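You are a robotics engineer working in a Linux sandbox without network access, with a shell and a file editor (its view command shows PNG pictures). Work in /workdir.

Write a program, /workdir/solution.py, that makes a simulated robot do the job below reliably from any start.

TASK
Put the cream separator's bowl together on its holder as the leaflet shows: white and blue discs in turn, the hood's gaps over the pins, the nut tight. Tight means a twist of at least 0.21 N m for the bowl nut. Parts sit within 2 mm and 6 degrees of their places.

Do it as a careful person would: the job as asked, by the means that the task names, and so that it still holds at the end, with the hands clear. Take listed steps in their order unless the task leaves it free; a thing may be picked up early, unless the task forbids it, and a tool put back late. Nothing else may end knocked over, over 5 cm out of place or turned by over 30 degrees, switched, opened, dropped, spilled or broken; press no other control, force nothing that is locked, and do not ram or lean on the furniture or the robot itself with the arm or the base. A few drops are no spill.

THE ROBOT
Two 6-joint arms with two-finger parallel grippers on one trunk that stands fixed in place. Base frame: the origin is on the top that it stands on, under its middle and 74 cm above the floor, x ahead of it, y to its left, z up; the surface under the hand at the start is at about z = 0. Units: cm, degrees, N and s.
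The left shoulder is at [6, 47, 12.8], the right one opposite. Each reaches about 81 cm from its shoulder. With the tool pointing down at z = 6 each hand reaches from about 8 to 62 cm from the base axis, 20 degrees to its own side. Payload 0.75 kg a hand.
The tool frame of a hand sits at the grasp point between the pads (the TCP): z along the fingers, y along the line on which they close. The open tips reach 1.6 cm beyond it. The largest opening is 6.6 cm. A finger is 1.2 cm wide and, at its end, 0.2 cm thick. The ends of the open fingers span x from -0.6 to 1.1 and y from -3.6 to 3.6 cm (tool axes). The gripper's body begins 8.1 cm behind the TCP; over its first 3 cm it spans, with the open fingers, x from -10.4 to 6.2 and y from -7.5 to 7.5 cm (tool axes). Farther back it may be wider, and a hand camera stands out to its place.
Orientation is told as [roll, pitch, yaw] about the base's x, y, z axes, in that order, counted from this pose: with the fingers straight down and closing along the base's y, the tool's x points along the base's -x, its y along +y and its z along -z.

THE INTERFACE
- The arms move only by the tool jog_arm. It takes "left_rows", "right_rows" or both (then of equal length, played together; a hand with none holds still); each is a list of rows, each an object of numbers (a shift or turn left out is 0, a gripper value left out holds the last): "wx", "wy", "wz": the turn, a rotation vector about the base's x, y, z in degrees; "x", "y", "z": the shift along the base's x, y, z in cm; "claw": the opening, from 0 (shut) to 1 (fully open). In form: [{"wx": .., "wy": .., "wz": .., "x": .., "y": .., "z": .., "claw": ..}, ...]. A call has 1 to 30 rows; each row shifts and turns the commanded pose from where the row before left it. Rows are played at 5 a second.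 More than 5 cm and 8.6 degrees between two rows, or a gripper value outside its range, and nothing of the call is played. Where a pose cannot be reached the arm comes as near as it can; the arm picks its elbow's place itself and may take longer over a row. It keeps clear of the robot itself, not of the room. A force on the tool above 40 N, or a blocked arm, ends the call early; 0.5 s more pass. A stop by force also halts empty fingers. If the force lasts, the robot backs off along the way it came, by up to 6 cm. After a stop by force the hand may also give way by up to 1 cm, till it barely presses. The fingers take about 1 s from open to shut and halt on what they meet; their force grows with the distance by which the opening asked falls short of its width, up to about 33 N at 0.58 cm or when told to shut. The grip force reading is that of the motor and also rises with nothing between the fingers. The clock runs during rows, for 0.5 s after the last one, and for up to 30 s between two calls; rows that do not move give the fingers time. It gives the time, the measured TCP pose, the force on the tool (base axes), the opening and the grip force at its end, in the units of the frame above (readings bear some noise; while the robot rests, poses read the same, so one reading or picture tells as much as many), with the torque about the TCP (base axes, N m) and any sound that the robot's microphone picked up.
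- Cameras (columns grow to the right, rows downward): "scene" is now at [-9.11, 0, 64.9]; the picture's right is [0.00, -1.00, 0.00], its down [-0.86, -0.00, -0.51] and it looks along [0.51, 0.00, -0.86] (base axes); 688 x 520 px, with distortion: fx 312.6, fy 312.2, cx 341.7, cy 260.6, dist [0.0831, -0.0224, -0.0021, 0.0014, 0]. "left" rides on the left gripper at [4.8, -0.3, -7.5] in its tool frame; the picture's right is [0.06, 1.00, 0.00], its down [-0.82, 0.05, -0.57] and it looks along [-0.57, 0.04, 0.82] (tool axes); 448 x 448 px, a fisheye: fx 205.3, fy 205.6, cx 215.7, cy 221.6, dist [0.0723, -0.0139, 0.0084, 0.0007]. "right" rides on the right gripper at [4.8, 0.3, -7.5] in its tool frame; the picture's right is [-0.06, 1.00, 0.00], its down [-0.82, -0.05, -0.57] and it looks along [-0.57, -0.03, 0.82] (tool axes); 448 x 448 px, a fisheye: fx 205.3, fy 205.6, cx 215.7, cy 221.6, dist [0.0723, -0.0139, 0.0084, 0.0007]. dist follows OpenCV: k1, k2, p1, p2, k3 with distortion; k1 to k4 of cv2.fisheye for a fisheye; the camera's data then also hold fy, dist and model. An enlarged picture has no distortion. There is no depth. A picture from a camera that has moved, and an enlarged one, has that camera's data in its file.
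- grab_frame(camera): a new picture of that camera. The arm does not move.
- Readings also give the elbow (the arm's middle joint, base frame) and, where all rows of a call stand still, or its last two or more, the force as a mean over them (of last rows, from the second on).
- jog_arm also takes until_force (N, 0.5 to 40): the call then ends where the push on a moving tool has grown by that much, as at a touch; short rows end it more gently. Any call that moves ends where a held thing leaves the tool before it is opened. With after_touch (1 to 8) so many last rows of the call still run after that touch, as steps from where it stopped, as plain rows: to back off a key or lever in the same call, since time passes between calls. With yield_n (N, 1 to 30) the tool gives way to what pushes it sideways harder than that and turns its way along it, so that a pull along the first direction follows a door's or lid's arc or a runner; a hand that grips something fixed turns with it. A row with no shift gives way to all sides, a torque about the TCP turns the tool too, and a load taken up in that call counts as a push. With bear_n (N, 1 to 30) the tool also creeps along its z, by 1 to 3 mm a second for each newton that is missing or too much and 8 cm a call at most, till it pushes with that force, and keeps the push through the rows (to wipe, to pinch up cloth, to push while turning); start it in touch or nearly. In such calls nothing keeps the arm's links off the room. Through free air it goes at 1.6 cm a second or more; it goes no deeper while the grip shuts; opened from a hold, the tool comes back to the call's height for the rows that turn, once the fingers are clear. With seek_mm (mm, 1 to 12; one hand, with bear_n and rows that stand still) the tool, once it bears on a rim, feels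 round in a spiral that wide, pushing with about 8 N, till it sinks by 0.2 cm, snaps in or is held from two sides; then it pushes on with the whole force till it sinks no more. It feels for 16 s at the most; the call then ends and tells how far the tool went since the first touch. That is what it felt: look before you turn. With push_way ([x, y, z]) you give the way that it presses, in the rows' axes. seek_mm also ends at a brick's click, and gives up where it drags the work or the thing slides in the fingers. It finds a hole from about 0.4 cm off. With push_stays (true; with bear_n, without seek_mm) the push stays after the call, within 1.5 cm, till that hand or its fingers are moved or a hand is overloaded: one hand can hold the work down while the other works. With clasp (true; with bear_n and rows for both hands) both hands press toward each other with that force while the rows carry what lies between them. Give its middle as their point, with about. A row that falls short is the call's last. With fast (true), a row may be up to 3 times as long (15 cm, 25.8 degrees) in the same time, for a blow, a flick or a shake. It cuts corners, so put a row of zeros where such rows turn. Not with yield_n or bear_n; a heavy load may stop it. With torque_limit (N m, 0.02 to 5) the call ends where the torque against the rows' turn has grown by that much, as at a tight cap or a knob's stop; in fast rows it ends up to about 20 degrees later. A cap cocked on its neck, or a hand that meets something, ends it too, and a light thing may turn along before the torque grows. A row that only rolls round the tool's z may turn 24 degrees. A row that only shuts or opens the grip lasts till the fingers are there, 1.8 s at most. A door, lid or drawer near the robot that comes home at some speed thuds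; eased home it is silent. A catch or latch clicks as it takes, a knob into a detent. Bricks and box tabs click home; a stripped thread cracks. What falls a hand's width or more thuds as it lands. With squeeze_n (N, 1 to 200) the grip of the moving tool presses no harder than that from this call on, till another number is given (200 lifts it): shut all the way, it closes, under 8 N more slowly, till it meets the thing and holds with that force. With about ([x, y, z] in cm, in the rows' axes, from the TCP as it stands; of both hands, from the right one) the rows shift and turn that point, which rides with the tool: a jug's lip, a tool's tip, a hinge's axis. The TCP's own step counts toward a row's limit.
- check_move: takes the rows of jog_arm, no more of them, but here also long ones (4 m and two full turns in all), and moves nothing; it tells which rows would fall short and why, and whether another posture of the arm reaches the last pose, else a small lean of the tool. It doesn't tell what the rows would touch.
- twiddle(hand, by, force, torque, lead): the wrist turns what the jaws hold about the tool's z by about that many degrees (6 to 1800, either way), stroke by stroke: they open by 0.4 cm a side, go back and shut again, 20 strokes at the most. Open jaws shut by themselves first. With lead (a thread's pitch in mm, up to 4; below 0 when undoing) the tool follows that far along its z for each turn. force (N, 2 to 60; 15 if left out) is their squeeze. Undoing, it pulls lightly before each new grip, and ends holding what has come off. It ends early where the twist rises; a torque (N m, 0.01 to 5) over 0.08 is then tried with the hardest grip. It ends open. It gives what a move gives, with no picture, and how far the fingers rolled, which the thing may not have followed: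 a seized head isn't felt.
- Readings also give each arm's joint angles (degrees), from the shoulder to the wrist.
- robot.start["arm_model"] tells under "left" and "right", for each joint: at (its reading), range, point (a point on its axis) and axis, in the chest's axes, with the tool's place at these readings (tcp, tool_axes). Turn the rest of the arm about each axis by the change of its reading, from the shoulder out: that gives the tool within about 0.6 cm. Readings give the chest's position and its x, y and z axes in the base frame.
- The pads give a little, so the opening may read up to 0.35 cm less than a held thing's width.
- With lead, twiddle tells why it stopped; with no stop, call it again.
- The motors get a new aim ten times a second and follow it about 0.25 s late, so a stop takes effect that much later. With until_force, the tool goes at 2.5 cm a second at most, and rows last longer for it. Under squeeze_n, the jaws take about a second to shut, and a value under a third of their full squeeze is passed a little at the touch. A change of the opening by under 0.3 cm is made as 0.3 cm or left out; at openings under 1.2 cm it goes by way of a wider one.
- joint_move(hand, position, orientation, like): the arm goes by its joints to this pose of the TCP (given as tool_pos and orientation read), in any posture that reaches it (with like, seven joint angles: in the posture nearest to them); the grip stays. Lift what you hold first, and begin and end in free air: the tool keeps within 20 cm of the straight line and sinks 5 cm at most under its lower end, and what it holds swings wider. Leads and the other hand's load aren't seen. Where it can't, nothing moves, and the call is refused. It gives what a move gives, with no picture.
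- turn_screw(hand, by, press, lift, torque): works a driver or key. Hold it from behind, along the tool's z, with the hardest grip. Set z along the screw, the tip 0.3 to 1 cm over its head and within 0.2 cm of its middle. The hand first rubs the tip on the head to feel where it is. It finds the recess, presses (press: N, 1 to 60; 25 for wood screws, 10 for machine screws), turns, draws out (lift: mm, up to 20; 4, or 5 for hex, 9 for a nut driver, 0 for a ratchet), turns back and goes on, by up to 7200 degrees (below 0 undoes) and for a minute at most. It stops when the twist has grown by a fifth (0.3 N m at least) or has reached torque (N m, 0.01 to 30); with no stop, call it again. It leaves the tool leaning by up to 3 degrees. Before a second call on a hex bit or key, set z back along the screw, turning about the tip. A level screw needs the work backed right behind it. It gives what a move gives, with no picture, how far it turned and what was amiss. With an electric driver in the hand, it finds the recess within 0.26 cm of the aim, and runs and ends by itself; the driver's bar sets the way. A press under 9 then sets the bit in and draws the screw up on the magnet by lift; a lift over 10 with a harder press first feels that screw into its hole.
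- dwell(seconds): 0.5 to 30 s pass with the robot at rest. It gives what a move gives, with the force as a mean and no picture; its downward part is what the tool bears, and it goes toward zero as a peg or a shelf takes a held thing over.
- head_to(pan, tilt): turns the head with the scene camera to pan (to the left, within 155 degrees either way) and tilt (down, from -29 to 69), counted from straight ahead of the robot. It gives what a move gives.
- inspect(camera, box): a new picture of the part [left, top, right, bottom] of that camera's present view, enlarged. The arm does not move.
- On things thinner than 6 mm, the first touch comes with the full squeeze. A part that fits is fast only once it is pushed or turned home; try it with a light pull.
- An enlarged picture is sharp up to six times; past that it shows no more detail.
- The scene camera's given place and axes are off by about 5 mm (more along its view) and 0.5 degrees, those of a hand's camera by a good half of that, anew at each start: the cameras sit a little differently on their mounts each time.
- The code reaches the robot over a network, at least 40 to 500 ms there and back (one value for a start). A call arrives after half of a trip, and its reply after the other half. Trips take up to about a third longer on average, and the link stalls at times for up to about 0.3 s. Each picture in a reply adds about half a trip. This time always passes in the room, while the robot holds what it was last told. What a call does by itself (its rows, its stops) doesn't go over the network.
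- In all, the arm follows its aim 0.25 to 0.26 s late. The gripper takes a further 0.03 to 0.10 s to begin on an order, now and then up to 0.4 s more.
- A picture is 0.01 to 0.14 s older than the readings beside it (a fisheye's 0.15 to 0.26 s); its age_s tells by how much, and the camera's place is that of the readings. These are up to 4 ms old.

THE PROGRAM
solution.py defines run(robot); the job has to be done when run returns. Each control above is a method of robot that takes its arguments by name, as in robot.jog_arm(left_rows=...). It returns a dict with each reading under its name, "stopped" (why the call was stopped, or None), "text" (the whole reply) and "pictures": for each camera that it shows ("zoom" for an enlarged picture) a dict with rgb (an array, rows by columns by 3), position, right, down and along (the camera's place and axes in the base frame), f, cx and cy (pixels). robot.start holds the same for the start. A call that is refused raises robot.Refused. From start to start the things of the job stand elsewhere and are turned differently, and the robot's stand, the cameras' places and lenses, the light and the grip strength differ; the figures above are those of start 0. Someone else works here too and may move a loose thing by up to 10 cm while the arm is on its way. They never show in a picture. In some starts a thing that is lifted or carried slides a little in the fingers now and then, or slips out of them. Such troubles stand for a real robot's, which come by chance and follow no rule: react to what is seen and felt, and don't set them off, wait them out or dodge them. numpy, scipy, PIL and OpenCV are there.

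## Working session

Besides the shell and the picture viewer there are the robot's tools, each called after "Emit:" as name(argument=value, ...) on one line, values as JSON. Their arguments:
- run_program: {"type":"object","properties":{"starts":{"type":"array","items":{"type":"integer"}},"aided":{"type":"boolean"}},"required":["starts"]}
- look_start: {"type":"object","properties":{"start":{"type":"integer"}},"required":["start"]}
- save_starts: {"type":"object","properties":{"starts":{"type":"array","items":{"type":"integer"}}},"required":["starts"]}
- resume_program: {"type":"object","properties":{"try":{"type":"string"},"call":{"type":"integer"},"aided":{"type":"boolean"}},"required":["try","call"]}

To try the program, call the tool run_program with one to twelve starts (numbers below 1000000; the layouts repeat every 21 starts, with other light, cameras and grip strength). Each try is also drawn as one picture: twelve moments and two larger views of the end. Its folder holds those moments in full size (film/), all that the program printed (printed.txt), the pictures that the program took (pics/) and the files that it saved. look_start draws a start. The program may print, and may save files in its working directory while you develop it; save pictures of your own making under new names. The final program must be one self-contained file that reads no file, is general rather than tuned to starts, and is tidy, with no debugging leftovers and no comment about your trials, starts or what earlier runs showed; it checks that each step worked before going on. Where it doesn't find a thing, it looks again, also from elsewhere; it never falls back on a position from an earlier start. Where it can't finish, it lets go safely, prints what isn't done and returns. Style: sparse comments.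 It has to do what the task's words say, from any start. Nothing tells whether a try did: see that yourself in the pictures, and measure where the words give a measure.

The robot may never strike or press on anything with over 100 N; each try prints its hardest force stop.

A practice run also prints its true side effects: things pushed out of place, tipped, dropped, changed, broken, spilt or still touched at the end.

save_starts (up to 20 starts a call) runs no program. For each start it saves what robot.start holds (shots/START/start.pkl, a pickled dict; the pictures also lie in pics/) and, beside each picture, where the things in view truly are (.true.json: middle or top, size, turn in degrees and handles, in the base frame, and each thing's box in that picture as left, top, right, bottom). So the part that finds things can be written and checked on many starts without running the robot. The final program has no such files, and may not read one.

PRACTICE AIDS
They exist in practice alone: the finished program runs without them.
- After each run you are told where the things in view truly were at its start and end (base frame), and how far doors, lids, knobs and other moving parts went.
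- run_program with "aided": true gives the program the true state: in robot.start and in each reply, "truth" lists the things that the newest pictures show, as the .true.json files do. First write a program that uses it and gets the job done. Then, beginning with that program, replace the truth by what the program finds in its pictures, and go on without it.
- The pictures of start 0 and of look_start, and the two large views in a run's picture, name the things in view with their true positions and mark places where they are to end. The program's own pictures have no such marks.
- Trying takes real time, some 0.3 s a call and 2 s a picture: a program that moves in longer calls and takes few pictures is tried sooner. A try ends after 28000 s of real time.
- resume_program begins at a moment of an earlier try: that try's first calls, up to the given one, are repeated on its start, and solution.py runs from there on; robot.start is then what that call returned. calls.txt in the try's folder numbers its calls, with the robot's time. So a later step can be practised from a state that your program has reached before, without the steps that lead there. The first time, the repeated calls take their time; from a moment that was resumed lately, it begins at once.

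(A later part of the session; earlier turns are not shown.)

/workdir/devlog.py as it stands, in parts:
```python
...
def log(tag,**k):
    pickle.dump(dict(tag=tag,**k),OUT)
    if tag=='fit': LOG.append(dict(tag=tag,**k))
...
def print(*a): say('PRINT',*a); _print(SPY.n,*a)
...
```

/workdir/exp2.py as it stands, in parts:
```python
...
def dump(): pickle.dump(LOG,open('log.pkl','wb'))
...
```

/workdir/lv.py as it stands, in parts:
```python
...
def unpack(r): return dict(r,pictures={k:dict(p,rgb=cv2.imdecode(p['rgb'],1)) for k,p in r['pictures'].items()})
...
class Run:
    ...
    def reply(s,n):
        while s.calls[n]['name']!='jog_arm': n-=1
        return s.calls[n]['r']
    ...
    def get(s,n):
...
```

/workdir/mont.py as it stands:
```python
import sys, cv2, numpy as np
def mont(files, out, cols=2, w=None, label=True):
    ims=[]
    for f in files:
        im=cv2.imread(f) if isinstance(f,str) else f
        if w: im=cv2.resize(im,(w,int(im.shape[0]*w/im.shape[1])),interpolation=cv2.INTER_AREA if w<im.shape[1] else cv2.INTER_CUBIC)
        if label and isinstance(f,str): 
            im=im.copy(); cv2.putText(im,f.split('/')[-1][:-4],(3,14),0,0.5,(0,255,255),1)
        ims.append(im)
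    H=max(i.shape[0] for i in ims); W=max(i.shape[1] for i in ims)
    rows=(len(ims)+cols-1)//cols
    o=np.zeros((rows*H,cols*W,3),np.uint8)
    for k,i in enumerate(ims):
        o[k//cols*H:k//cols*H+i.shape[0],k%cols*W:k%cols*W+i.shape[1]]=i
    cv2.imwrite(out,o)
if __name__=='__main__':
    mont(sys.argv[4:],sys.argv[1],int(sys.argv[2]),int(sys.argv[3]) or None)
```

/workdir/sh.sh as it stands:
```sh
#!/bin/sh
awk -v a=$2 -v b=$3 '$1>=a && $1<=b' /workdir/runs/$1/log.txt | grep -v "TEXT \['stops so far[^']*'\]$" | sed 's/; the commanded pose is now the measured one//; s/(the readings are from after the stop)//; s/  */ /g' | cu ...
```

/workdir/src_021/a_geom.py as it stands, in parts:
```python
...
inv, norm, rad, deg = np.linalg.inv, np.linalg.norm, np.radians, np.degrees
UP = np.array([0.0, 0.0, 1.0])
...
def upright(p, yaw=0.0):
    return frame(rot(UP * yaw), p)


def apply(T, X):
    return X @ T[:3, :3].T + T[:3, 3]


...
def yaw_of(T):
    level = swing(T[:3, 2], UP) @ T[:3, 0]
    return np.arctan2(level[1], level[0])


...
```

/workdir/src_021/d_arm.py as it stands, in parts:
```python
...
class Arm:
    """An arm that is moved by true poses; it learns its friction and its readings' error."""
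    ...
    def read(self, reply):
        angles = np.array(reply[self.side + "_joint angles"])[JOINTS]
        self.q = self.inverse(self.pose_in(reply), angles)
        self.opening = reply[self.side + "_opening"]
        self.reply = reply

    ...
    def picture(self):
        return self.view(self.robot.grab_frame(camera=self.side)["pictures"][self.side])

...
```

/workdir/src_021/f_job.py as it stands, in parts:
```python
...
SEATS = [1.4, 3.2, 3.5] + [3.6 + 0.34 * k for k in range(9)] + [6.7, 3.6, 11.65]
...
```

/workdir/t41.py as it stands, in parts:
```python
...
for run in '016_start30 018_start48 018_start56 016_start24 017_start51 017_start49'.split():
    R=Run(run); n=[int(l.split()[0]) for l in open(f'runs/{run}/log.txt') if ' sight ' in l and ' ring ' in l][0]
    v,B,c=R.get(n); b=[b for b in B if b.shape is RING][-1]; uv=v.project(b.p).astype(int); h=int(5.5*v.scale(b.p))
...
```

```bash
cd /workdir && ./sh.sh 021_start79 0 200 200 | head -120
```

```text
0 0s PRINT faults None {'blue disc': 2}
12 16s survey 0 [21.56 -9.46 0. ] base 0.61 [31.1 37.4 0.2] t0 ring 0.77 [ 19.4 -56.3 1.3] t0 cone 0.78 [38.3 10.8 0. ] t0 hood 0.69 [ 31.3 -46.4 1.7] t14 nut 0.84 [ 44.8 -35.2 0. ] t0 15
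15 37s calibrated right [-0.63 -0.32 1.15 2.03 -1.86 -0.67] [('holder', 0.73, 236), ('board', 0.78, 200), ('board', 0.81, 57)] 90.5
20 57s calibrated left [-1.69 -4.23 6.91 6.88 -5.7 -0.58] [('holder', 0.76, 230), ('board', 0.98, 42), ('board', 0.88, 194)] 90.3
21 57s grip base left twist -59 lean 25
25 66s sight 2.5 base s0.74 L0.67 [29.65 35.89 -1.63] y65 t1.0 true [31.2, 36.3, 5.3] err [-1.58 -0.5 -1.63] y-116 t0
26 66s grip base left twist -55 lean 25
29 70s sight 2.5 base s0.75 L0.68 [29.54 36.22 -1.63] y65 t1.1 true [31.2, 36.3, 5.3] err [-1.7 -0.18 -1.63] y-116 t0
30 70s grip base left twist -55 lean 25
35 79s sight 0.8 base s0.72 L0.65 [29. 36.43 -1.1 ] y65 t2.3 true [31.2, 36.3, 5.3] err [-2.2 -0.09 -1.11] y-116 t0
38 84s claw 0.0 1.26 33.0
41 86s picked 1.26 ('base s0.69 L0.61 [28.95 36.44 2.78] y65 t2.0 true [30.8, 36.4, 9.7] err [-1.95 -0.12 -1.63] y-117 t1', array([2.51, 0.09, 6.19]))
41 86s PRINT flips {'cone'}
45 96s watch#44 seen 77 sup 0.57 jump 0.0 [-0.02 0.05 0.02] | held base s0.80 L0.64 [21.1 -9.36 3.86] y90 t0.8 true [21.2, -10.0, 9.1] err [-0.02 0.63 0.06] y-89 t1
48 100s watch#48 seen 93 sup 0.60 jump 0.1 [0.04 0.05 0.02] | held base s0.73 L0.64 [21.57 -9.49 3.15] y90 t0.3 true [21.6, -10.2, 8.4] err [-0.05 0.72 0.05] y-89 t0
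50 104s watch#50 seen 107 sup 0.53 jump 0.1 [0.05 0.03 0.01] | held base s0.65 L0.62 [21.39 -9.22 1.66] y92 t1.7 true [21.7, -10.3, 6.9] err [-0.23 0.94 0.06] y-92 t4
50 104s lowered to 1.00 (0, 0, 0): 1.66 [-1.1, 1.3, 10.1]
52 107s claw 3.5 3.46 0.0
54 109s watch#54 seen 89 sup 0.72 jump 0.2 [-0.03 0.09 0.04]
55 109s seated True base s0.63 L0.63 [21.55 -9.56 1.37] y88 t0.2 true [21.5, -10.0, 6.7] err [ 0.05 0.46 -0.03] y-92 t0 sup 0.7103064066852368
56 109s grip ring right twist 5 lean 0
60 126s sight 2.5 ring s0.83 L0.73 [ 19.15 -56.55 0.98] y-0 t0.1 true [19.0, -56.5, 1.5] err [ 0.15 -0.05 -0.32] y-68 t0
61 126s grip ring right twist 6 lean 0
64 130s sight 0.8 ring s0.87 L0.81 [ 19. -56.5 0.98] y-0 t0.4 true [19.0, -56.5, 1.5] err [ 0. 0. -0.32] y-68 t0
66 138s claw 6.0 5.34 0.1
68 140s picked 5.35 ('ring s0.82 L0.81 [ 19.04 -56.45 4.96] y0 t2.8 true [19.0, -56.5, 5.5] err [ 0.05 0.05 -0.34] y-62 t3', array([-0.08, -0.11, 1.54]))
71 152s watch#71 seen 276 sup 0.61 jump 0.1 [ 0.01 -0.08 0.04] | held ring s0.98 L0.95 [21.73 -9.65 13.76] y97 t1.0 true [21.7, -10.1, 14.2] err [ 0.02 0.45 -0.24] y35 t1
73 155s watch#73 seen 284 sup 0.59 jump 0.1 [ 0.02 -0.07 0.06] | held ring s0.99 L0.96 [21.68 -9.46 12.91] y97 t0.2 true [21.6, -9.9, 13.4] err [ 0.08 0.44 -0.29] y35 t1
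75 158s watch#75 seen 396 sup 0.53 jump 0.1 [ 0.05 0.04 -0.01] | held ring s0.86 L0.87 [21.55 -9.43 4.84] y98 t0.4 true [21.5, -9.9, 5.3] err [ 0.04 0.47 -0.26] y35 t1
75 158s lowered to 4.90 0: 4.84 [0.4, 0.7, 3.2]
76 158s watch#76 seen 396 sup 0.55 jump 0.1 [0.05 0.03 0.04] | held ring s0.86 L0.87 [21.55 -9.44 4.9 ] y98 t0.5 true [21.5, -9.9, 5.3] err [ 0.05 0.46 -0.2 ] y35 t1
78 161s watch#78 seen 410 sup 0.57 jump 0.1 [0.01 0.06 0.03] | held ring s0.88 L0.86 [21.56 -9.48 3.6 ] y98 t1.0 true [21.5, -10.0, 4.0] err [ 0.06 0.51 -0.2 ] y36 t1
78 161s lowered to 3.60 (0, 0, 0): 3.6 [-0.4, 1.4, 2.9]
80 165s claw 4.4 4.31 0.0
82 168s watch#82 seen 287 sup 0.79 jump 0.3 [ 0.01 -0.08 0.15]
83 168s ring seated True [ 0.02 -0.02] L 0.72 true [0. 0.] 3.4
84 168s grip cone left twist -12 lean 30
89 186s sight 2.5 cone s0.93 L0.78 [37.27 10.95 -0.43] y0 t0.8 true [38.2, 9.9, 2.9] err [-0.96 1.03 -0.48] y-82 t0
90 186s grip cone left twist -21 lean 30
93 191s sight 0.8 cone s0.93 L0.81 [37.22 11.23 -0.23] y-0 t1.4 true [38.2, 9.9, 2.9] err [-1.02 1.27 -0.28] y-82 t0
95 195s claw 0.0 2.02 13.0
97 197s picked 2.02 ('cone s0.85 L0.80 [37.25 11.18 3.76] y-0 t1.3 true [38.2, 10.1, 7.1] err [-1. 1.04 -0.49] y-83 t0', array([ 2.25, -0.01, 4.66]))
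98 197s spot (array([38. , 9. , 6.89]), 140, array([55., 42.]), True, array([-70, 0]))
105 221s PRINT Setback: FAULT flipped cone at [38. 9. 6.89]
109 225s claw 4.5 4.46 0.0
119 234s survey 0 [21.56 -9.46 0. ] hood 0.69 [ 31.3 -46.4 1.7] t14 nut 0.84 [ 44.8 -35.2 0. ] t0 cone 0.78 [39.5 7.9 0.2] t0 13
119 234s PRINT Setback: the cone is not in its seat
121 250s claw 4.5 4.46 0.1
122 250s grip cone left twist -1 lean 30
125 260s sight 2.5 cone s0.95 L0.80 [38.6 7.84 -0.33] y0 t0.1 true [39.5, 7.1, 2.9] err [-0.9 0.74 -0.38] y74 t0
126 260s grip cone left twist 0 lean 30
130 271s sight 0.8 cone s0.94 L0.83 [38.5 8.04 -0.04] y3 t0.3 true [39.5, 7.1, 2.9] err [-1.02 0.94 -0.09] y74 t0
133 276s claw 0.0 2.04 12.6
135 278s picked 2.04 ('cone s0.91 L0.85 [38.27 7.96 3.71] y2 t0.1 true [39.2, 7.1, 6.9] err [-0.93 0.86 -0.34] y74 t1', array([2.14, 0.01, 4.72]))
137 285s watch#137 seen 318 sup 0.82 jump 0.1 [0.03 0.02 0.06] | held cone s0.91 L0.80 [21.71 -9.49 13.4 ] y-22 t0.5 true [21.7, -10.1, 16.4] err [ 0.02 0.59 -0.15] y50 t0
140 288s watch#140 seen 312 sup 0.79 jump 0.1 [ 0.06 -0.02 0.08] | held cone s0.91 L0.79 [21.55 -9.45 12.38] y-22 t0.2 true [21.5, -10.0, 15.4] err [ 0.04 0.54 -0.17] y50 t0
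142 292s watch#142 seen 431 sup 0.43 jump 0.0 [-0.03 0.03 -0. ] | held cone s0.81 L0.76 [21.42 -9.16 3.54] y-22 t0.5 true [21.6, -10.2, 6.4] err [-0.18 1.06 -0.01] y50 t1
142 292s lowered to 3.50 (0, 0, 0): 3.54 [-2.2, 3.0, 5.8]
144 295s claw 4.5 4.54 0.0
146 297s watch#146 seen 373 sup 0.79 jump 0.1 [ 0.19 -0.24 0.14]
146 297s seated True cone s0.75 L0.75 [21.63 -9.53 3.53] y-22 t0.3 true [21.6, -10.1, 6.4] err [ 0.03 0.55 -0.02] y50 t0 sup 0.8604651162790697
147 297s CHECK right hand would fall short: row 15, 16, 17, 18, 19, 20, 21, 22, 23, 24, 25, 26, 27, 28 (row 15: the arm would meet the other arm; short by 0.8 cm and 1.0 degrees; no clear posture reac
147 297s unreachable right -40 [52. 55.] [24.23 2.67 3.62]
148 297s CHECK right hand would fall short: row 16, 17, 18, 19, 20, 21, 22, 23, 24, 25, 26 (row 16: the arm would meet the other arm; short by 2.0 cm and 4.0 degrees; no clear posture reaches the last
148 297s unreachable right 40 [52. 55.] [24.41 2.6 3.62]
149 297s CHECK right hand would fall short: row 15, 16, 17, 18, 19, 20, 21, 22, 23, 24, 25, 26 (row 15: the arm would meet the other arm; short by 2.3 cm and 5.0 degrees; no clear posture reaches the 
149 297s unreachable right 70 [66. 86.] [24.48 2.65 3.62]
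150 297s CHECK right hand would fall short: row 15, 16, 17, 18, 19, 20, 21, 22, 23, 24, 25, 26, 27, 28 (row 15: the arm would meet the other arm; short by 1.2 cm and 1.0 degrees; no clear posture reac
150 297s unreachable right -50 [56. 66.] [24.22 2.69 3.62]
151 297s grip white disc left twist -53 lean 30
153 305s sight 2.5 white disc s0.88 L0.88 [24.07 3.41 1.64] y-0 t0.8 true [24.5, 2.1, 3.0] err [-0.44 1.3 -0.36] y-96 t0
154 305s CHECK right hand would fall short: row 23, 24, 25, 26, 27, 28 (row 23: the arm would meet the other arm; short by 2.7 cm and 0.0 degrees; no clear posture reaches the last pose from here; it 
154 305s unreachable right -40 [51. 56.] [23.93 3.33 2.88]
155 305s CHECK right hand would fall short: row 21, 22, 23, 24, 25, 26, 27 (row 21: the arm would meet the other arm; short by 1.7 cm and 0.0 degrees; no clear posture reaches the last pose from here;
155 305s unreachable right 50 [55. 66.] [24.13 3.27 2.88]
156 305s CHECK right hand would fall short: row 21, 22, 23, 24, 25, 26, 27 (row 21: the arm would meet the other arm; short by 3.0 cm and 0.0 degrees; no clear posture reaches the last pose from here;
156 305s unreachable right 60 [60. 76.] [24.15 3.29 2.88]
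157 305s CHECK right hand would fall short: row 20, 21, 22, 23, 24, 25, 26 (row 20: the arm would meet the other arm; short by 3.1 cm and 0.0 degrees; no clear posture reaches the last pose from here;
157 305s unreachable right -30 [60. 35.] [24.04 3.38 2.87]
158 305s grip white disc left twist -53 lean 30
162 313s sight 0.8 white disc s0.79 L0.68 [24.02 3.52 1.74] y0 t1.5 true [24.5, 2.1, 3.0] err [-0.5 1.41 -0.26] y-96 t0
165 318s claw 0.0 5.93 9.5
167 320s picked 5.93 ('white disc s0.69 L0.63 [23.82 3.46 5.69] y-0 t1.0 true [24.3, 2.2, 7.1] err [-0.49 1.25 -0.41] y-96 t0', array([0.26, 0.01, 1.27]))
169 326s watch#169 seen 448 sup 0.73 jump 0.2 [ 0.03 -0.03 0.14] | held white disc s0.69 L0.66 [21.57 -9.31 13.5 ] y46 t0.1 true [21.6, -10.0, 14.5] err [-0.04 0.69 -0. ] y-48 t1
172 330s watch#172 seen 445 sup 0.73 jump 0.2 [ 0.05 -0.04 0.15] | held white disc s0.72 L0.65 [21.63 -9.49 12.43] y46 t0.6 true [21.7, -10.2, 13.4] err [-0.08 0.7 0.03] y-48 t1
174 334s watch#174 seen 475 sup 0.62 jump 0.3 [ 0.14 -0.41 -0.13] | held white disc s0.35 L0.30 [21.32 -8.9 4.81] y46 t17.2 true [21.6, -10.0, 6.2] err [-0.35 1.39 -0.43] y-59 t8
174 334s lowered to 4.20 (0, 0, 0): 4.81 [-0.3, -3.6, 4.7]
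174 334s PRINT Setback: the white disc has slid too far in the fingers
183 350s claw 6.6 6.58 0.1
184 352s put back [24.02 3.52 1.74] 2
184 352s PRINT Setback: the white disc needs another grip
186 355s claw 6.6 6.58 0.0
188 356s grip white disc right twist -10 lean 20
193 377s sight 2.5 white disc s0.87 L0.83 [15.16 3.57 1.98] y-0 t1.2 true [15.3, 3.0, 3.0] err [-0.14 0.55 -0.02] y-96 t0
194 377s grip white disc right twist -20 lean 20
197 382s sight 0.8 white disc s0.60 L0.73 [15.08 3.51 1.91] y0 t1.4 true [15.3, 3.0, 3.0] err [-0.2 0.5 -0.09] y-96 t0
```

```bash
cd /workdir && export OMP_NUM_THREADS=1 && python3 lv.py 021_start79 3 1.3 172 453 458 465 481 557
```

```text
(no output)
```

View /workdir/pics/a.png

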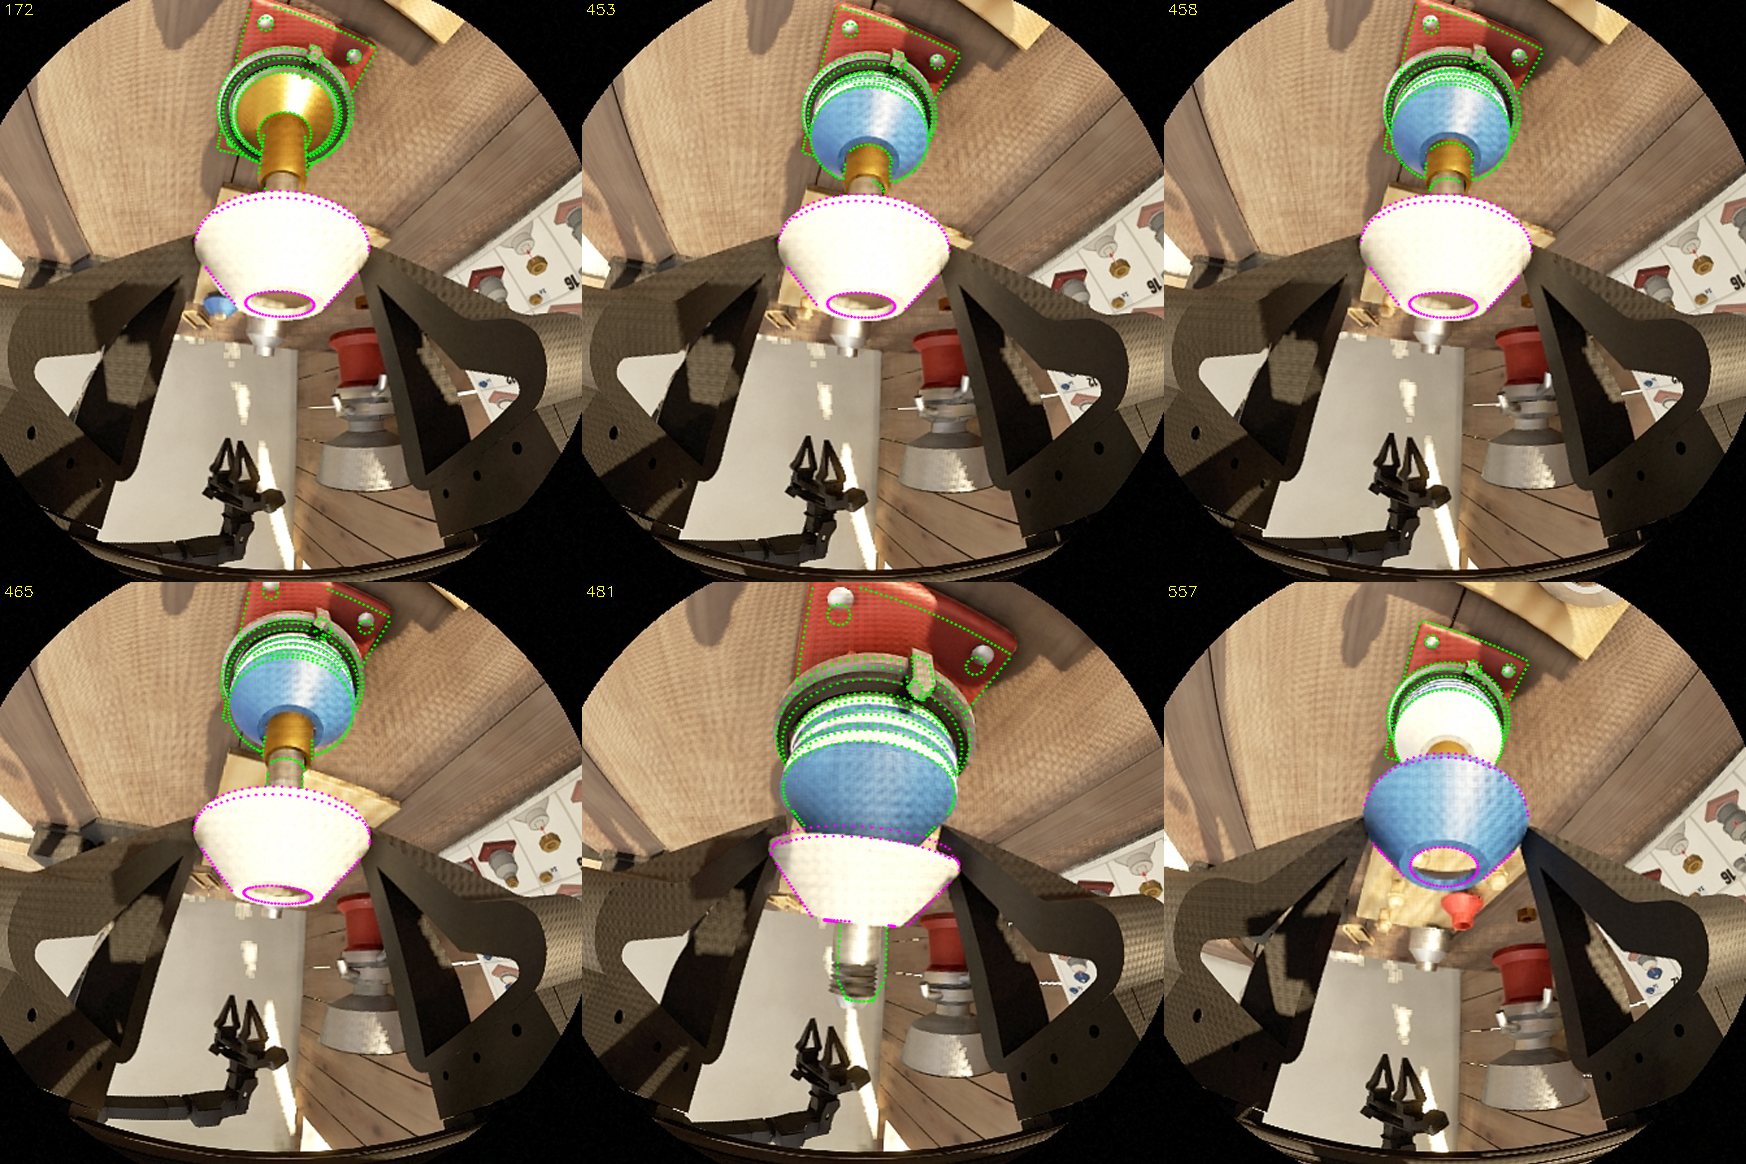

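```bash
cd /workdir && ./sh.sh 021_start79 430 580 200 | grep -v "CHECK\|unreach" | head -90
```

```text
430 776s watch#430 seen 432 sup 0.71 jump 0.1 [ 0.03 -0.07 -0.09] | held blue disc s0.86 L0.86 [21.65 -9.49 5.58] y-45 t0.2 true [21.6, -10.0, 6.6] err [ 0.05 0.51 -0.02] y-142 t1
430 776s lowered to 5.80 (0, 0, 0): 5.58 [0.5, -2.0, 2.6]
432 779s claw 6.6 6.6 0.1
434 781s watch#434 seen 239 sup 0.76 jump 0.1 [-0.06 0.27 -0.03]
434 781s seated True blue disc s0.78 L0.78 [21.66 -9.48 5.28] y-45 t0.8 true [21.6, -10.0, 6.3] err [ 0.07 0.53 -0.02] y-141 t0 sup 0.8611111111111112
436 781s grip white disc left twist -29 lean 30
438 787s sight 2.5 white disc s0.94 L0.88 [24.72 13.02 1.19] y1 t1.1 true [25.4, 11.2, 3.0] err [-0.69 1.8 -0.81] y-96 t0
439 787s grip white disc left twist -29 lean 30
443 794s sight 0.8 white disc s0.81 L0.70 [24.67 13.31 1.44] y1 t2.1 true [25.4, 11.2, 3.0] err [-0.75 2.09 -0.56] y-96 t0
445 797s claw 0.0 5.92 10.3
447 799s picked 5.92 ('white disc s0.76 L0.71 [24.49 13.13 5.44] y1 t1.9 true [25.2, 11.4, 7.3] err [-0.73 1.7 -0.86] y-96 t0', array([0.17, 0.01, 1.35]))
449 804s watch#449 seen 328 sup 0.75 jump 0.1 [-0. -0.11 0.1 ] | held white disc s0.69 L0.61 [21.53 -9.69 13.2 ] y16 t0.4 true [21.6, -10.4, 14.3] err [-0.08 0.72 -0.1 ] y-79 t0
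453 809s watch#453 seen 346 sup 0.56 jump 0.1 [-0.03 -0.06 0.14] | held white disc s0.74 L0.63 [21.54 -9.37 12.38] y16 t0.5 true [21.6, -10.1, 13.4] err [-0.06 0.73 -0.02] y-79 t1
458 815s watch#458 seen 357 sup 0.49 jump 0.1 [-0.05 -0.05 0.05] | held white disc s0.73 L0.63 [21.57 -9.48 12.35] y16 t0.3 true [21.7, -10.3, 13.5] err [-0.13 0.83 -0.15] y-79 t0
460 819s watch#460 seen 463 sup 0.58 jump 0.1 [ 0.02 -0.11 -0.09] | held white disc s0.65 L0.69 [21.58 -9.7 7.49] y16 t1.1 true [21.7, -10.7, 8.6] err [-0.12 0.98 -0.11] y-80 t5
460 819s lowered to 6.24 (0, 0, 0): 7.49 [-1.0, 0.5, 10.0]
462 821s watch#462 seen 350 sup 0.42 jump 0.1 [-0.02 -0.05 0.02] | held white disc s0.70 L0.65 [21.48 -9.43 12.49] y15 t3.2 true [21.6, -10.3, 13.7] err [-0.13 0.81 -0.21] y-80 t3
465 825s watch#465 seen 358 sup 0.46 jump 0.0 [-0.03 -0.02 -0. ] | held white disc s0.77 L0.70 [21.56 -9.4 12.41] y15 t0.1 true [21.7, -10.4, 13.6] err [-0.14 1. -0.19] y-81 t1
467 828s watch#467 seen 511 sup 0.54 jump 0.1 [0.03 0.02 0.09] | held white disc s0.57 L0.62 [21.56 -9.58 7.79] y17 t2.1 true [21.6, -10.9, 8.6] err [-0.07 1.3 0.19] y-81 t6
467 828s lowered to 6.24 (0, 0, 0): 7.79 [-0.2, 0.6, 10.0]
468 831s PRINT Setback: the white disc does not go down to its seat
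473 835s watch#473 seen 363 sup 0.46 jump 0.0 [-0.03 -0.06 -0. ] | held white disc s0.60 L0.61 [21.59 -9.38 13.29] y17 t0.8 true [21.7, -10.4, 14.5] err [-0.11 1. -0.21] y-82 t2
476 839s watch#476 seen 387 sup 0.47 jump 0.0 [-0.02 -0.04 0.02] | held white disc s0.67 L0.68 [21.57 -9.42 12.37] y17 t2.4 true [21.7, -10.3, 13.5] err [-0.13 0.92 -0.13] y-84 t1
479 843s watch#479 seen 378 sup 0.48 jump 0.0 [-0.03 -0.02 -0.01] | held white disc s0.64 L0.64 [21.53 -9.47 12.43] y17 t0.3 true [21.6, -10.4, 13.6] err [-0.07 0.93 -0.17] y-84 t1
481 846s watch#481 seen 523 sup 0.46 jump 0.1 [ 0.02 -0.02 0.01] | held white disc s0.46 L0.53 [21.61 -9.63 7.74] y17 t5.9 true [21.6, -10.8, 8.5] err [0.01 1.07 0.23] y-82 t14
481 846s lowered to 6.24 (0, 0, 0): 7.74 [1.1, 4.8, 8.4]
483 849s watch#483 seen 421 sup 0.48 jump 0.1 [-0.03 -0.03 0.05] | held white disc s0.64 L0.67 [21.37 -9.37 12.38] y16 t2.2 true [21.5, -10.7, 13.4] err [-0.17 1.33 -0.02] y-83 t6
485 851s watch#485 seen 404 sup 0.47 jump 0.1 [-0.02 0. 0.07] | held white disc s0.61 L0.67 [21.57 -9.47 12.26] y15 t0.1 true [21.6, -10.8, 13.3] err [-0.03 1.33 -0.04] y-85 t6
486 855s TEXT ['stopped in row 8 (left hand): the held thing left the tool']
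486 855s lowered to 6.24 (0, 0, 0): None [0.1, 0.2, 0.1]
486 855s PRINT Setback: the left arm was stopped: stopped in row 8 (left hand): the held thing left the tool
490 860s claw 6.6 6.6 0.1
492 862s watch#492 seen 71 sup 0.80 jump 0.1 [ 0.03 -0.54 0.29]
492 862s seated True white disc s0.95 L0.95 [21.57 -9.34 5.71] y16 t0.3 true [21.5, -10.0, 6.6] err [0.07 0.67 0.11] y-79 t0 sup 0.9848484848484849
493 862s grip blue disc left twist 2 lean 20
495 870s sight 2.5 blue disc s0.90 L0.89 [46.6 25.84 -0.39] y0 t0.7 true [47.8, 25.5, 1.0] err [-1.21 0.33 -0.39] y146 t0
496 870s grip blue disc left twist -2 lean 20
498 874s sight 2.5 blue disc s0.88 L0.91 [46.49 25.67 -0.41] y-0 t0.7 true [47.8, 25.5, 1.0] err [-1.32 0.17 -0.41] y146 t0
499 874s grip blue disc left twist -2 lean 20
505 885s sight 0.8 blue disc s0.84 L0.85 [46.3 25.76 -0.04] y-0 t0.9 true [47.8, 25.5, 1.0] err [-1.52 0.26 -0.04] y146 t0
509 891s claw 0.0 5.86 10.1
511 893s picked 5.86 ('blue disc s0.85 L0.81 [46.23 25.44 3.3 ] y-0 t0.9 true [47.7, 25.3, 4.6] err [-1.48 0.15 -0.3 ] y145 t0', array([0.45, 0.02, 1.88]))
512 899s TEXT ['stopped in row 20 (left hand): the held thing left the tool']
512 899s PRINT Setback: the left arm was stopped: stopped in row 20 (left hand): the held thing left the tool
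516 903s claw 6.6 6.6 0.1
526 913s survey 0 [21.56 -9.46 0. ] hood 0.69 [ 31.3 -46.4 1.7] t14 nut 0.84 [ 44.8 -35.2 0. ] t0 blue disc 0.91 [37.1 12.3 -0.1] t0 5
526 913s PRINT Setback: the blue disc is not in its seat
528 919s claw 6.6 6.6 0.2
529 919s grip blue disc left twist -2 lean 20
532 928s sight 2.5 blue disc s0.95 L0.90 [35.92 12.25 -0.37] y-0 t0.3 true [36.9, 11.4, 1.0] err [-0.99 0.86 -0.37] y140 t0
533 928s grip blue disc left twist -1 lean 20
539 938s sight 0.8 blue disc s0.90 L0.85 [35.86 12.42 -0.06] y-0 t0.5 true [36.9, 11.4, 1.0] err [-1.04 1.03 -0.06] y140 t0
543 945s claw 0.0 5.83 10.0
545 947s picked 5.83 ('blue disc s0.89 L0.83 [36.21 12.53 3.68] y0 t0.9 true [37.3, 11.6, 5.0] err [-1.1 0.93 -0.32] y141 t0', array([0.42, 0.01, 1.84]))
547 954s watch#547 seen 263 sup 0.49 jump 0.1 [-0.01 0.05 -0.06] | held blue disc s0.73 L0.72 [21.58 -9.78 12.32] y-25 t0.1 true [21.6, -10.2, 13.4] err [-0.01 0.42 -0.08] y116 t1
552 960s watch#552 seen 267 sup 0.53 jump 0.1 [-0.01 0.02 -0.01] | held blue disc s0.80 L0.72 [21.62 -9.54 12.18] y-25 t0.2 true [21.6, -9.9, 13.2] err [ 0.02 0.36 -0.02] y116 t1
557 966s watch#557 seen 257 sup 0.69 jump 0.1 [-0.01 0.06 -0.09] | held blue disc s0.78 L0.72 [21.52 -9.28 12.4 ] y-25 t0.2 true [21.5, -9.7, 13.6] err [ 0.01 0.42 -0.2 ] y116 t1
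562 972s watch#562 seen 267 sup 0.55 jump 0.1 [ 0.01 0.02 -0.03] | held blue disc s0.78 L0.71 [21.56 -9.45 12.2 ] y-25 t0.3 true [21.5, -9.8, 13.3] err [ 0.06 0.34 -0.1 ] y116 t1
564 975s watch#564 seen 431 sup 0.69 jump 0.1 [ 0.06 -0.05 -0.05] | held blue disc s0.91 L0.84 [21.53 -9.34 6.34] y-25 t0.3 true [21.5, -9.9, 7.4] err [ 0.03 0.55 -0.06] y116 t1
564 975s lowered to 6.48 (0, 0, 0): 6.34 [0.4, -2.4, 2.9]
566 978s claw 6.6 6.6 0.1
568 981s watch#568 seen 225 sup 0.78 jump 0.2 [ 0.02 0.2 -0.02]
568 981s seated True blue disc s0.74 L0.74 [21.55 -9.33 5.92] y-25 t0.3 true [21.5, -9.9, 7.0] err [ 0.05 0.57 -0.08] y116 t0 sup 0.896551724137931
575 981s grip white disc left twist -23 lean 30
577 988s sight 2.5 white disc s0.42 L0.36 [23.27 2.78 2.3 ] y0 t2.0 true [24.3, 1.7, 3.4] err [-1.04 1.05 -0.1 ] y-105 t32
577 988s picked 6.6 None
577 988s PRINT Setback: the white disc is not where it was seen
579 991s claw 6.6 6.6 0.0
```

```bash
cd /workdir && cat dev.py | head -60; cat replay.py; ls; python3 - <<'E'
from lv import *
R=Run('021_start79')
v,B,c=R.get(458)
for t in v.truth: print(t)
E
```

```text
import glob,pickle,json,sys
for _f in sorted(glob.glob('/workdir/src/[a-f]_*.py')): exec(compile(open(_f).read(),_f,'exec'))
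from mont import mont
np.set_printoptions(precision=2,suppress=True,linewidth=170)
def draw(v,bodies,cover=(),z=2,gamma=.8,crop=None):
    im=cv2.resize((255*(v.rgb[...,::-1]/255.)**gamma).astype(np.uint8),None,fx=z,fy=z,interpolation=cv2.INTER_CUBIC)
    al=[]
    for b in bodies:
        X,D,E=v.outline(b,[*bodies,*cover])
        if not len(X): continue
        uv=v.project(apply(v.place(b),X)); al.append(uv)
        for u in uv: cv2.circle(im,tuple(np.round(((u+.5)*z-.5)*8).astype(int)),6,(255,0,255) if b.held else (0,255,0),-1,cv2.LINE_AA,3)
    if crop is not None:
        c=(v.project(np.array(crop[0],float))*z).astype(int); h=crop[1]
        im=cv2.getRectSubPix(im,(2*h,2*h),(float(c[0]),float(c[1])))
    return im
def ori(o): return Rotation.from_euler('xyz',o,degrees=True).as_matrix()@np.diag([-1.,1,-1])
def shapefit(make,p0,obs,sig,reaches=(5,4,3,3,2,2,2),free=None):
    """obs: list of (view, fn(shape)->(bodies, index of body, camera sigma, cover))"""
    p=np.array(p0,float)
    for reach in reaches:
        A=np.diag(1/np.array(sig)**2); B=-A@(p-p0)
        for v,bodies,idx,cam,cover in obs:
            for i in idx: bodies[i].shape=make(p)
            fit(v,bodies,cam,cover,(reach,reach))
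            for i in idx:
                b=bodies[i]; T=v.place(b); eye=apply(inv(T),v.T[:3,3])
                X,D,E=v.outline(b,[*bodies,*cover])
                if len(X)<5: continue
                uv,n=v.normals(T,X,D); off,st=v.crossings(uv,n,reach)
                w=np.minimum(st,1.5)**.7*(st>.12)/(1+(off/(.4*reach))**2)**2; k=np.arange(len(X)),w.argmax(1); off,w=off[k],w[k]
                J=[]
                for j in range(len(p)):
                    s=make(p+1e-3*np.eye(len(p))[j]); s.solids=[]
                    X1,_,E1=s.edges(eye,v.f[0]); d=norm(X[:,None]-X1[None],axis=2)+9*(E[:,None]!=E1[None]); X1=X1[d.argmin(1)]
                    J.append(np.where(d.min(1)<.01,((v.project(apply(T,X1))-uv)*n).sum(1)*1e3,0))
                J=np.array(J).T
                if free is not None:
                    W=apply(T,X); g=np.stack([((v.project(W+e)-uv)*n).sum(1) for e in np.eye(3)*1e-3],1)*1e3
                    K=np.c_[np.cross(W-T[:3,3],g),g][:,free]; J=J-K@np.linalg.lstsq(K*np.sqrt(w)[:,None],J*np.sqrt(w)[:,None],rcond=1e-6)[0]
                A+=J.T@(J*w[:,None]); B+=J.T@(w*off)
        p=p+np.linalg.solve(A,B)
    return p,np.sqrt(np.diag(inv(A)))
"""replay.py RUN [solution]: runs a build against the recorded replies"""
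import sys,os,resource,tempfile,time
run=sys.argv[1]; src=open(sys.argv[2] if len(sys.argv)>2 else f'/workdir/runs/{run}/solution.py').read()
os.chdir(tempfile.mkdtemp()); g={'__name__':'sol'}; exec(compile(src,'sol','exec'),g)
def load(path):
    f=open(path,'rb'); L=[]
    try:
        while f.peek(1): L.append(g['pickle'].load(f))
    except Exception as e: print('truncated',repr(e))
    return L
g['load']=load; g['REPLAY']=(run,99999)
class R:
    start=None; Refused=KeyError
    def __getattr__(s,n):
        def f(**k): raise SystemExit(f'live call {n}')
        return f
try: g['run'](R())
except SystemExit as e: print(e)
print('\n'.join(l[:200] for l in g['TXT'][-8:])); print('peak MB',resource.getrusage(resource.RUSAGE_SELF).ru_maxrss/1e3)
__pycache__
armdata.pkl
brass.pkl
col.pkl
dev.py
devlog.py
ed.py
exp2.py
explib.py
fake.py
faults.py
fing.py
fing2.py
hy.py
kin.py
kin2.py
lay.py
lv.py
m1.py
m2.py
m3.py
mk.sh
mont.py
o1.txt
o2.txt
pics
replay.py
ridge.pkl
ridge0.pkl
ridge1.pkl
rooms.pkl
rp.py
rp2.py
runs
sc.py
sh.py
sh.sh
shape.py
sheet.py
shots
solution.py
src
src_014
src_016
src_017
src_018
src_019
src_020
src_021
start0
t1.py
t10.py
t11.py
t12.py
t13.py
t14.py
t15.py
t16.py
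t17.py
t18.py
t18b.py
t19.py
t2.py
t20.py
t21.py
t22.py
t23.py
t24.py
t25.py
t26.py
t27.py
t28.py
t29.py
t3.py
t30.py
t31.py
t32.py
t33.py
t34.py
t35.py
t36.py
t37.py
t38.py
t39.py
t4.py
t40.py
t41.py
t42.py
t43.py
t44.py
t45.py
t46.py
t47.py
t48.py
t49.py
t5.py
t50.py
t51.py
t52.py
t6.py
t7.py
t8.py
t9.py
tt.py
vis0.py
x3.py
x4.py
x5.py
x6.py
x7.py
{'name': 'bowl base', 'centre': [21.5, -10.0, 6.7], 'size': [8.2, 7.6, 10.6], 'yaw': -91.0, 'tilt': 0, 'foot_top_z': [1.4, 12.0]}
{'name': 'sealing ring', 'centre': [21.5, -10.0, 3.4], 'size': [7.1, 7.1, 0.4], 'yaw': 36.0, 'tilt': 0, 'foot_top_z': [3.2, 3.6]}
{'name': 'distributor cone', 'centre': [21.6, -10.0, 6.4], 'size': [5.5, 5.5, 5.7], 'yaw': 51.0, 'tilt': 0, 'foot_top_z': [3.5, 9.2]}
{'name': 'white disc', 'centre': [21.6, -10.0, 4.6], 'size': [6.0, 6.0, 2.0], 'yaw': -87.0, 'tilt': 0, 'foot_top_z': [3.6, 5.5]}
{'name': 'blue disc', 'centre': [21.6, -10.0, 4.9], 'size': [6.0, 6.0, 2.0], 'yaw': -45.0, 'tilt': 0, 'foot_top_z': [3.9, 5.9]}
{'name': 'white disc', 'centre': [24.3, 1.7, 3.4], 'size': [6.0, 6.0, 2.0], 'yaw': -105.0, 'tilt': 32, 'foot_top_z': [1.0, 5.9]}
{'name': 'blue disc', 'centre': [21.7, -10.0, 5.6], 'size': [6.0, 6.0, 2.0], 'yaw': -87.0, 'tilt': 0, 'foot_top_z': [4.6, 6.6]}
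{'name': 'white disc', 'centre': [21.6, -10.0, 6.0], 'size': [6.0, 6.0, 2.0], 'yaw': -66.0, 'tilt': 0, 'foot_top_z': [5.0, 6.9]}
{'name': 'blue disc', 'centre': [47.8, 25.5, 1.0], 'size': [6.0, 6.0, 2.0], 'yaw': 146.0, 'tilt': 0, 'foot_top_z': [0.0, 2.0]}
{'name': 'white disc', 'centre': [21.7, -10.1, 5.3], 'size': [6.0, 6.0, 2.0], 'yaw': -83.0, 'tilt': 0, 'foot_top_z': [4.3, 6.2]}
{'name': 'blue disc', 'centre': [21.6, -10.0, 6.3], 'size': [6.0, 6.0, 2.0], 'yaw': -141.0, 'tilt': 0, 'foot_top_z': [5.3, 7.3]}
{'name': 'white disc', 'centre': [21.7, -10.3, 13.5], 'size': [6.0, 6.0, 2.0], 'yaw': -79.0, 'tilt': 0, 'foot_top_z': [12.5, 14.5]}
{'name': 'red top disc', 'centre': [32.0, -33.5, 3.7], 'size': [6.0, 6.0, 3.4], 'yaw': -93.0, 'tilt': 0, 'foot_top_z': [2.0, 5.4]}
{'name': 'bowl hood', 'centre': [31.5, -48.3, 4.5], 'size': [8.0, 7.9, 7.2], 'yaw': -94.0, 'tilt': 14, 'foot_top_z': [0.0, 8.9]}
{'name': 'bowl nut', 'centre': [44.5, -35.8, 0.7], 'size': [3.0, 3.5, 1.3], 'yaw': -89.0, 'tilt': 0, 'foot_top_z': [0.0, 1.3]}
{'name': 'drying board', 'centre': [20.8, 11.7, 2.3], 'size': [27.6, 18.0, 4.5], 'yaw': -96.0, 'tilt': 0, 'foot_top_z': [0.0, 4.5]}
```

```bash
cd /workdir && cat > bw_collect.py <<'E'
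from lv import *
import re
TN={'base':('bowl base',5.3),'cone':('distributor cone',2.85),'hood':('bowl hood',3.6),'nut':('bowl nut',.65),'ring':('sealing ring',.2),'white disc':('white disc',1),'blue disc':('blue disc',1),'top disc':('red top disc',1.7)}
S=[]
for run in sorted(glob.glob('runs/0[12][0189]_*')):
    run=run[5:]
    if run[:3] not in ('019','020','021'): continue
    try: R=Run(run); txt=open(f'runs/{run}/log.txt').read()
    except Exception as e: print(run,e); continue
    class Rb: start=unpack(R.L[0]['r'])
    arms={s:Arm(Rb,s) for s in ('left','right')}
    for s,a in arms.items():
        m=re.findall(rf'calibrated {s} \[([^\]]*)\]',txt)
        a.usual_offset=a.offset=np.array(m[-1].split(),float)
    lastheld=None; cnt=0
    holder_true=next((np.array(t['centre']) for l in R.calls.values() for t in (l['r'].get('truth') or []) if 'holder' in t['name']),None)
    for n in sorted(R.fits):
        F=R.fits[n]; names=[b[0] for b in F[0]['bodies']]
        held=[b for f in F for b in f['bodies'] if b[2]]
        if n in R.calls and R.calls[n]['name']=='grab_frame' and names[0]=='holder' and 'board' not in names and R.calls[n]['k']['camera']!='scene' and held and lastheld and lastheld[0]==held[0][0]:
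            a=arms[R.calls[n]['k']['camera']]; a.read(R.reply(n))
            H=F[0]['bodies'][0][1]
            marks=[(b[0],upright(np.r_[H[:2,3],SEATS[i]],yaw_of(b[1]))) for i,b in enumerate(F[0]['bodies'][1:])]
            tr=R.calls[n]['r']['truth']; est=F[-1]['cam']@F[-1]['hand']@held[-1][1]
            name,h=TN[held[0][0]]; c=apply(est,UP*h); ts=[t for t in tr if t['name']==name]
            base=[t for t in tr if t['name']=='bowl base']
            if ts and base and marks:
                t=min(ts,key=lambda t:norm(c-t['centre']))
                S.append(dict(run=run,n=n,pic=list(R.calls[n]['r']['pictures'].values())[0],T=a.T,mount=a.mount,opening=a.opening,H=H,marks=marks,held=lastheld,h=h,rel=np.array(t['centre'])-base[0]['centre']+(0,0,6.7),tilt=t['tilt'],old=c-H[:3,3],side=a.side)); cnt+=1
        if held: lastheld=held[-1][:2]
    print(run,cnt,holder_true,flush=True)
pickle.dump(S,open('bw.pkl','wb'))
E
export OMP_NUM_THREADS=1; python3 bw_collect.py; ls -la bw.pkl
```

```text
019_start37 60 None
019_start38 0 None
019_start47 54 None
019_start48 56 None
019_start52 52 None
019_start57 46 None
020_start58 0 None
020_start59 52 None
020_start60 50 None
020_start61 61 None
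020_start63 61 None
020_start64 56 None
020_start65 69 None
020_start66 53 None
020_start67 53 None
020_start68 49 None
020_start69 40 None
020_start70 [Errno 2] No such file or directory: 'runs/020_start70/log.txt'
021_start58 50 None
021_start69 46 None
021_start70 0 None
021_start71 52 None
021_start72 60 None
021_start73 55 None
021_start74 0 None
021_start75 47 None
021_start76 58 None
021_start77 49 None
021_start78 61 None
021_start79 73 None
-rw-r--r-- 1 agent agent 426706317 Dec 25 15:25 bw.pkl
```

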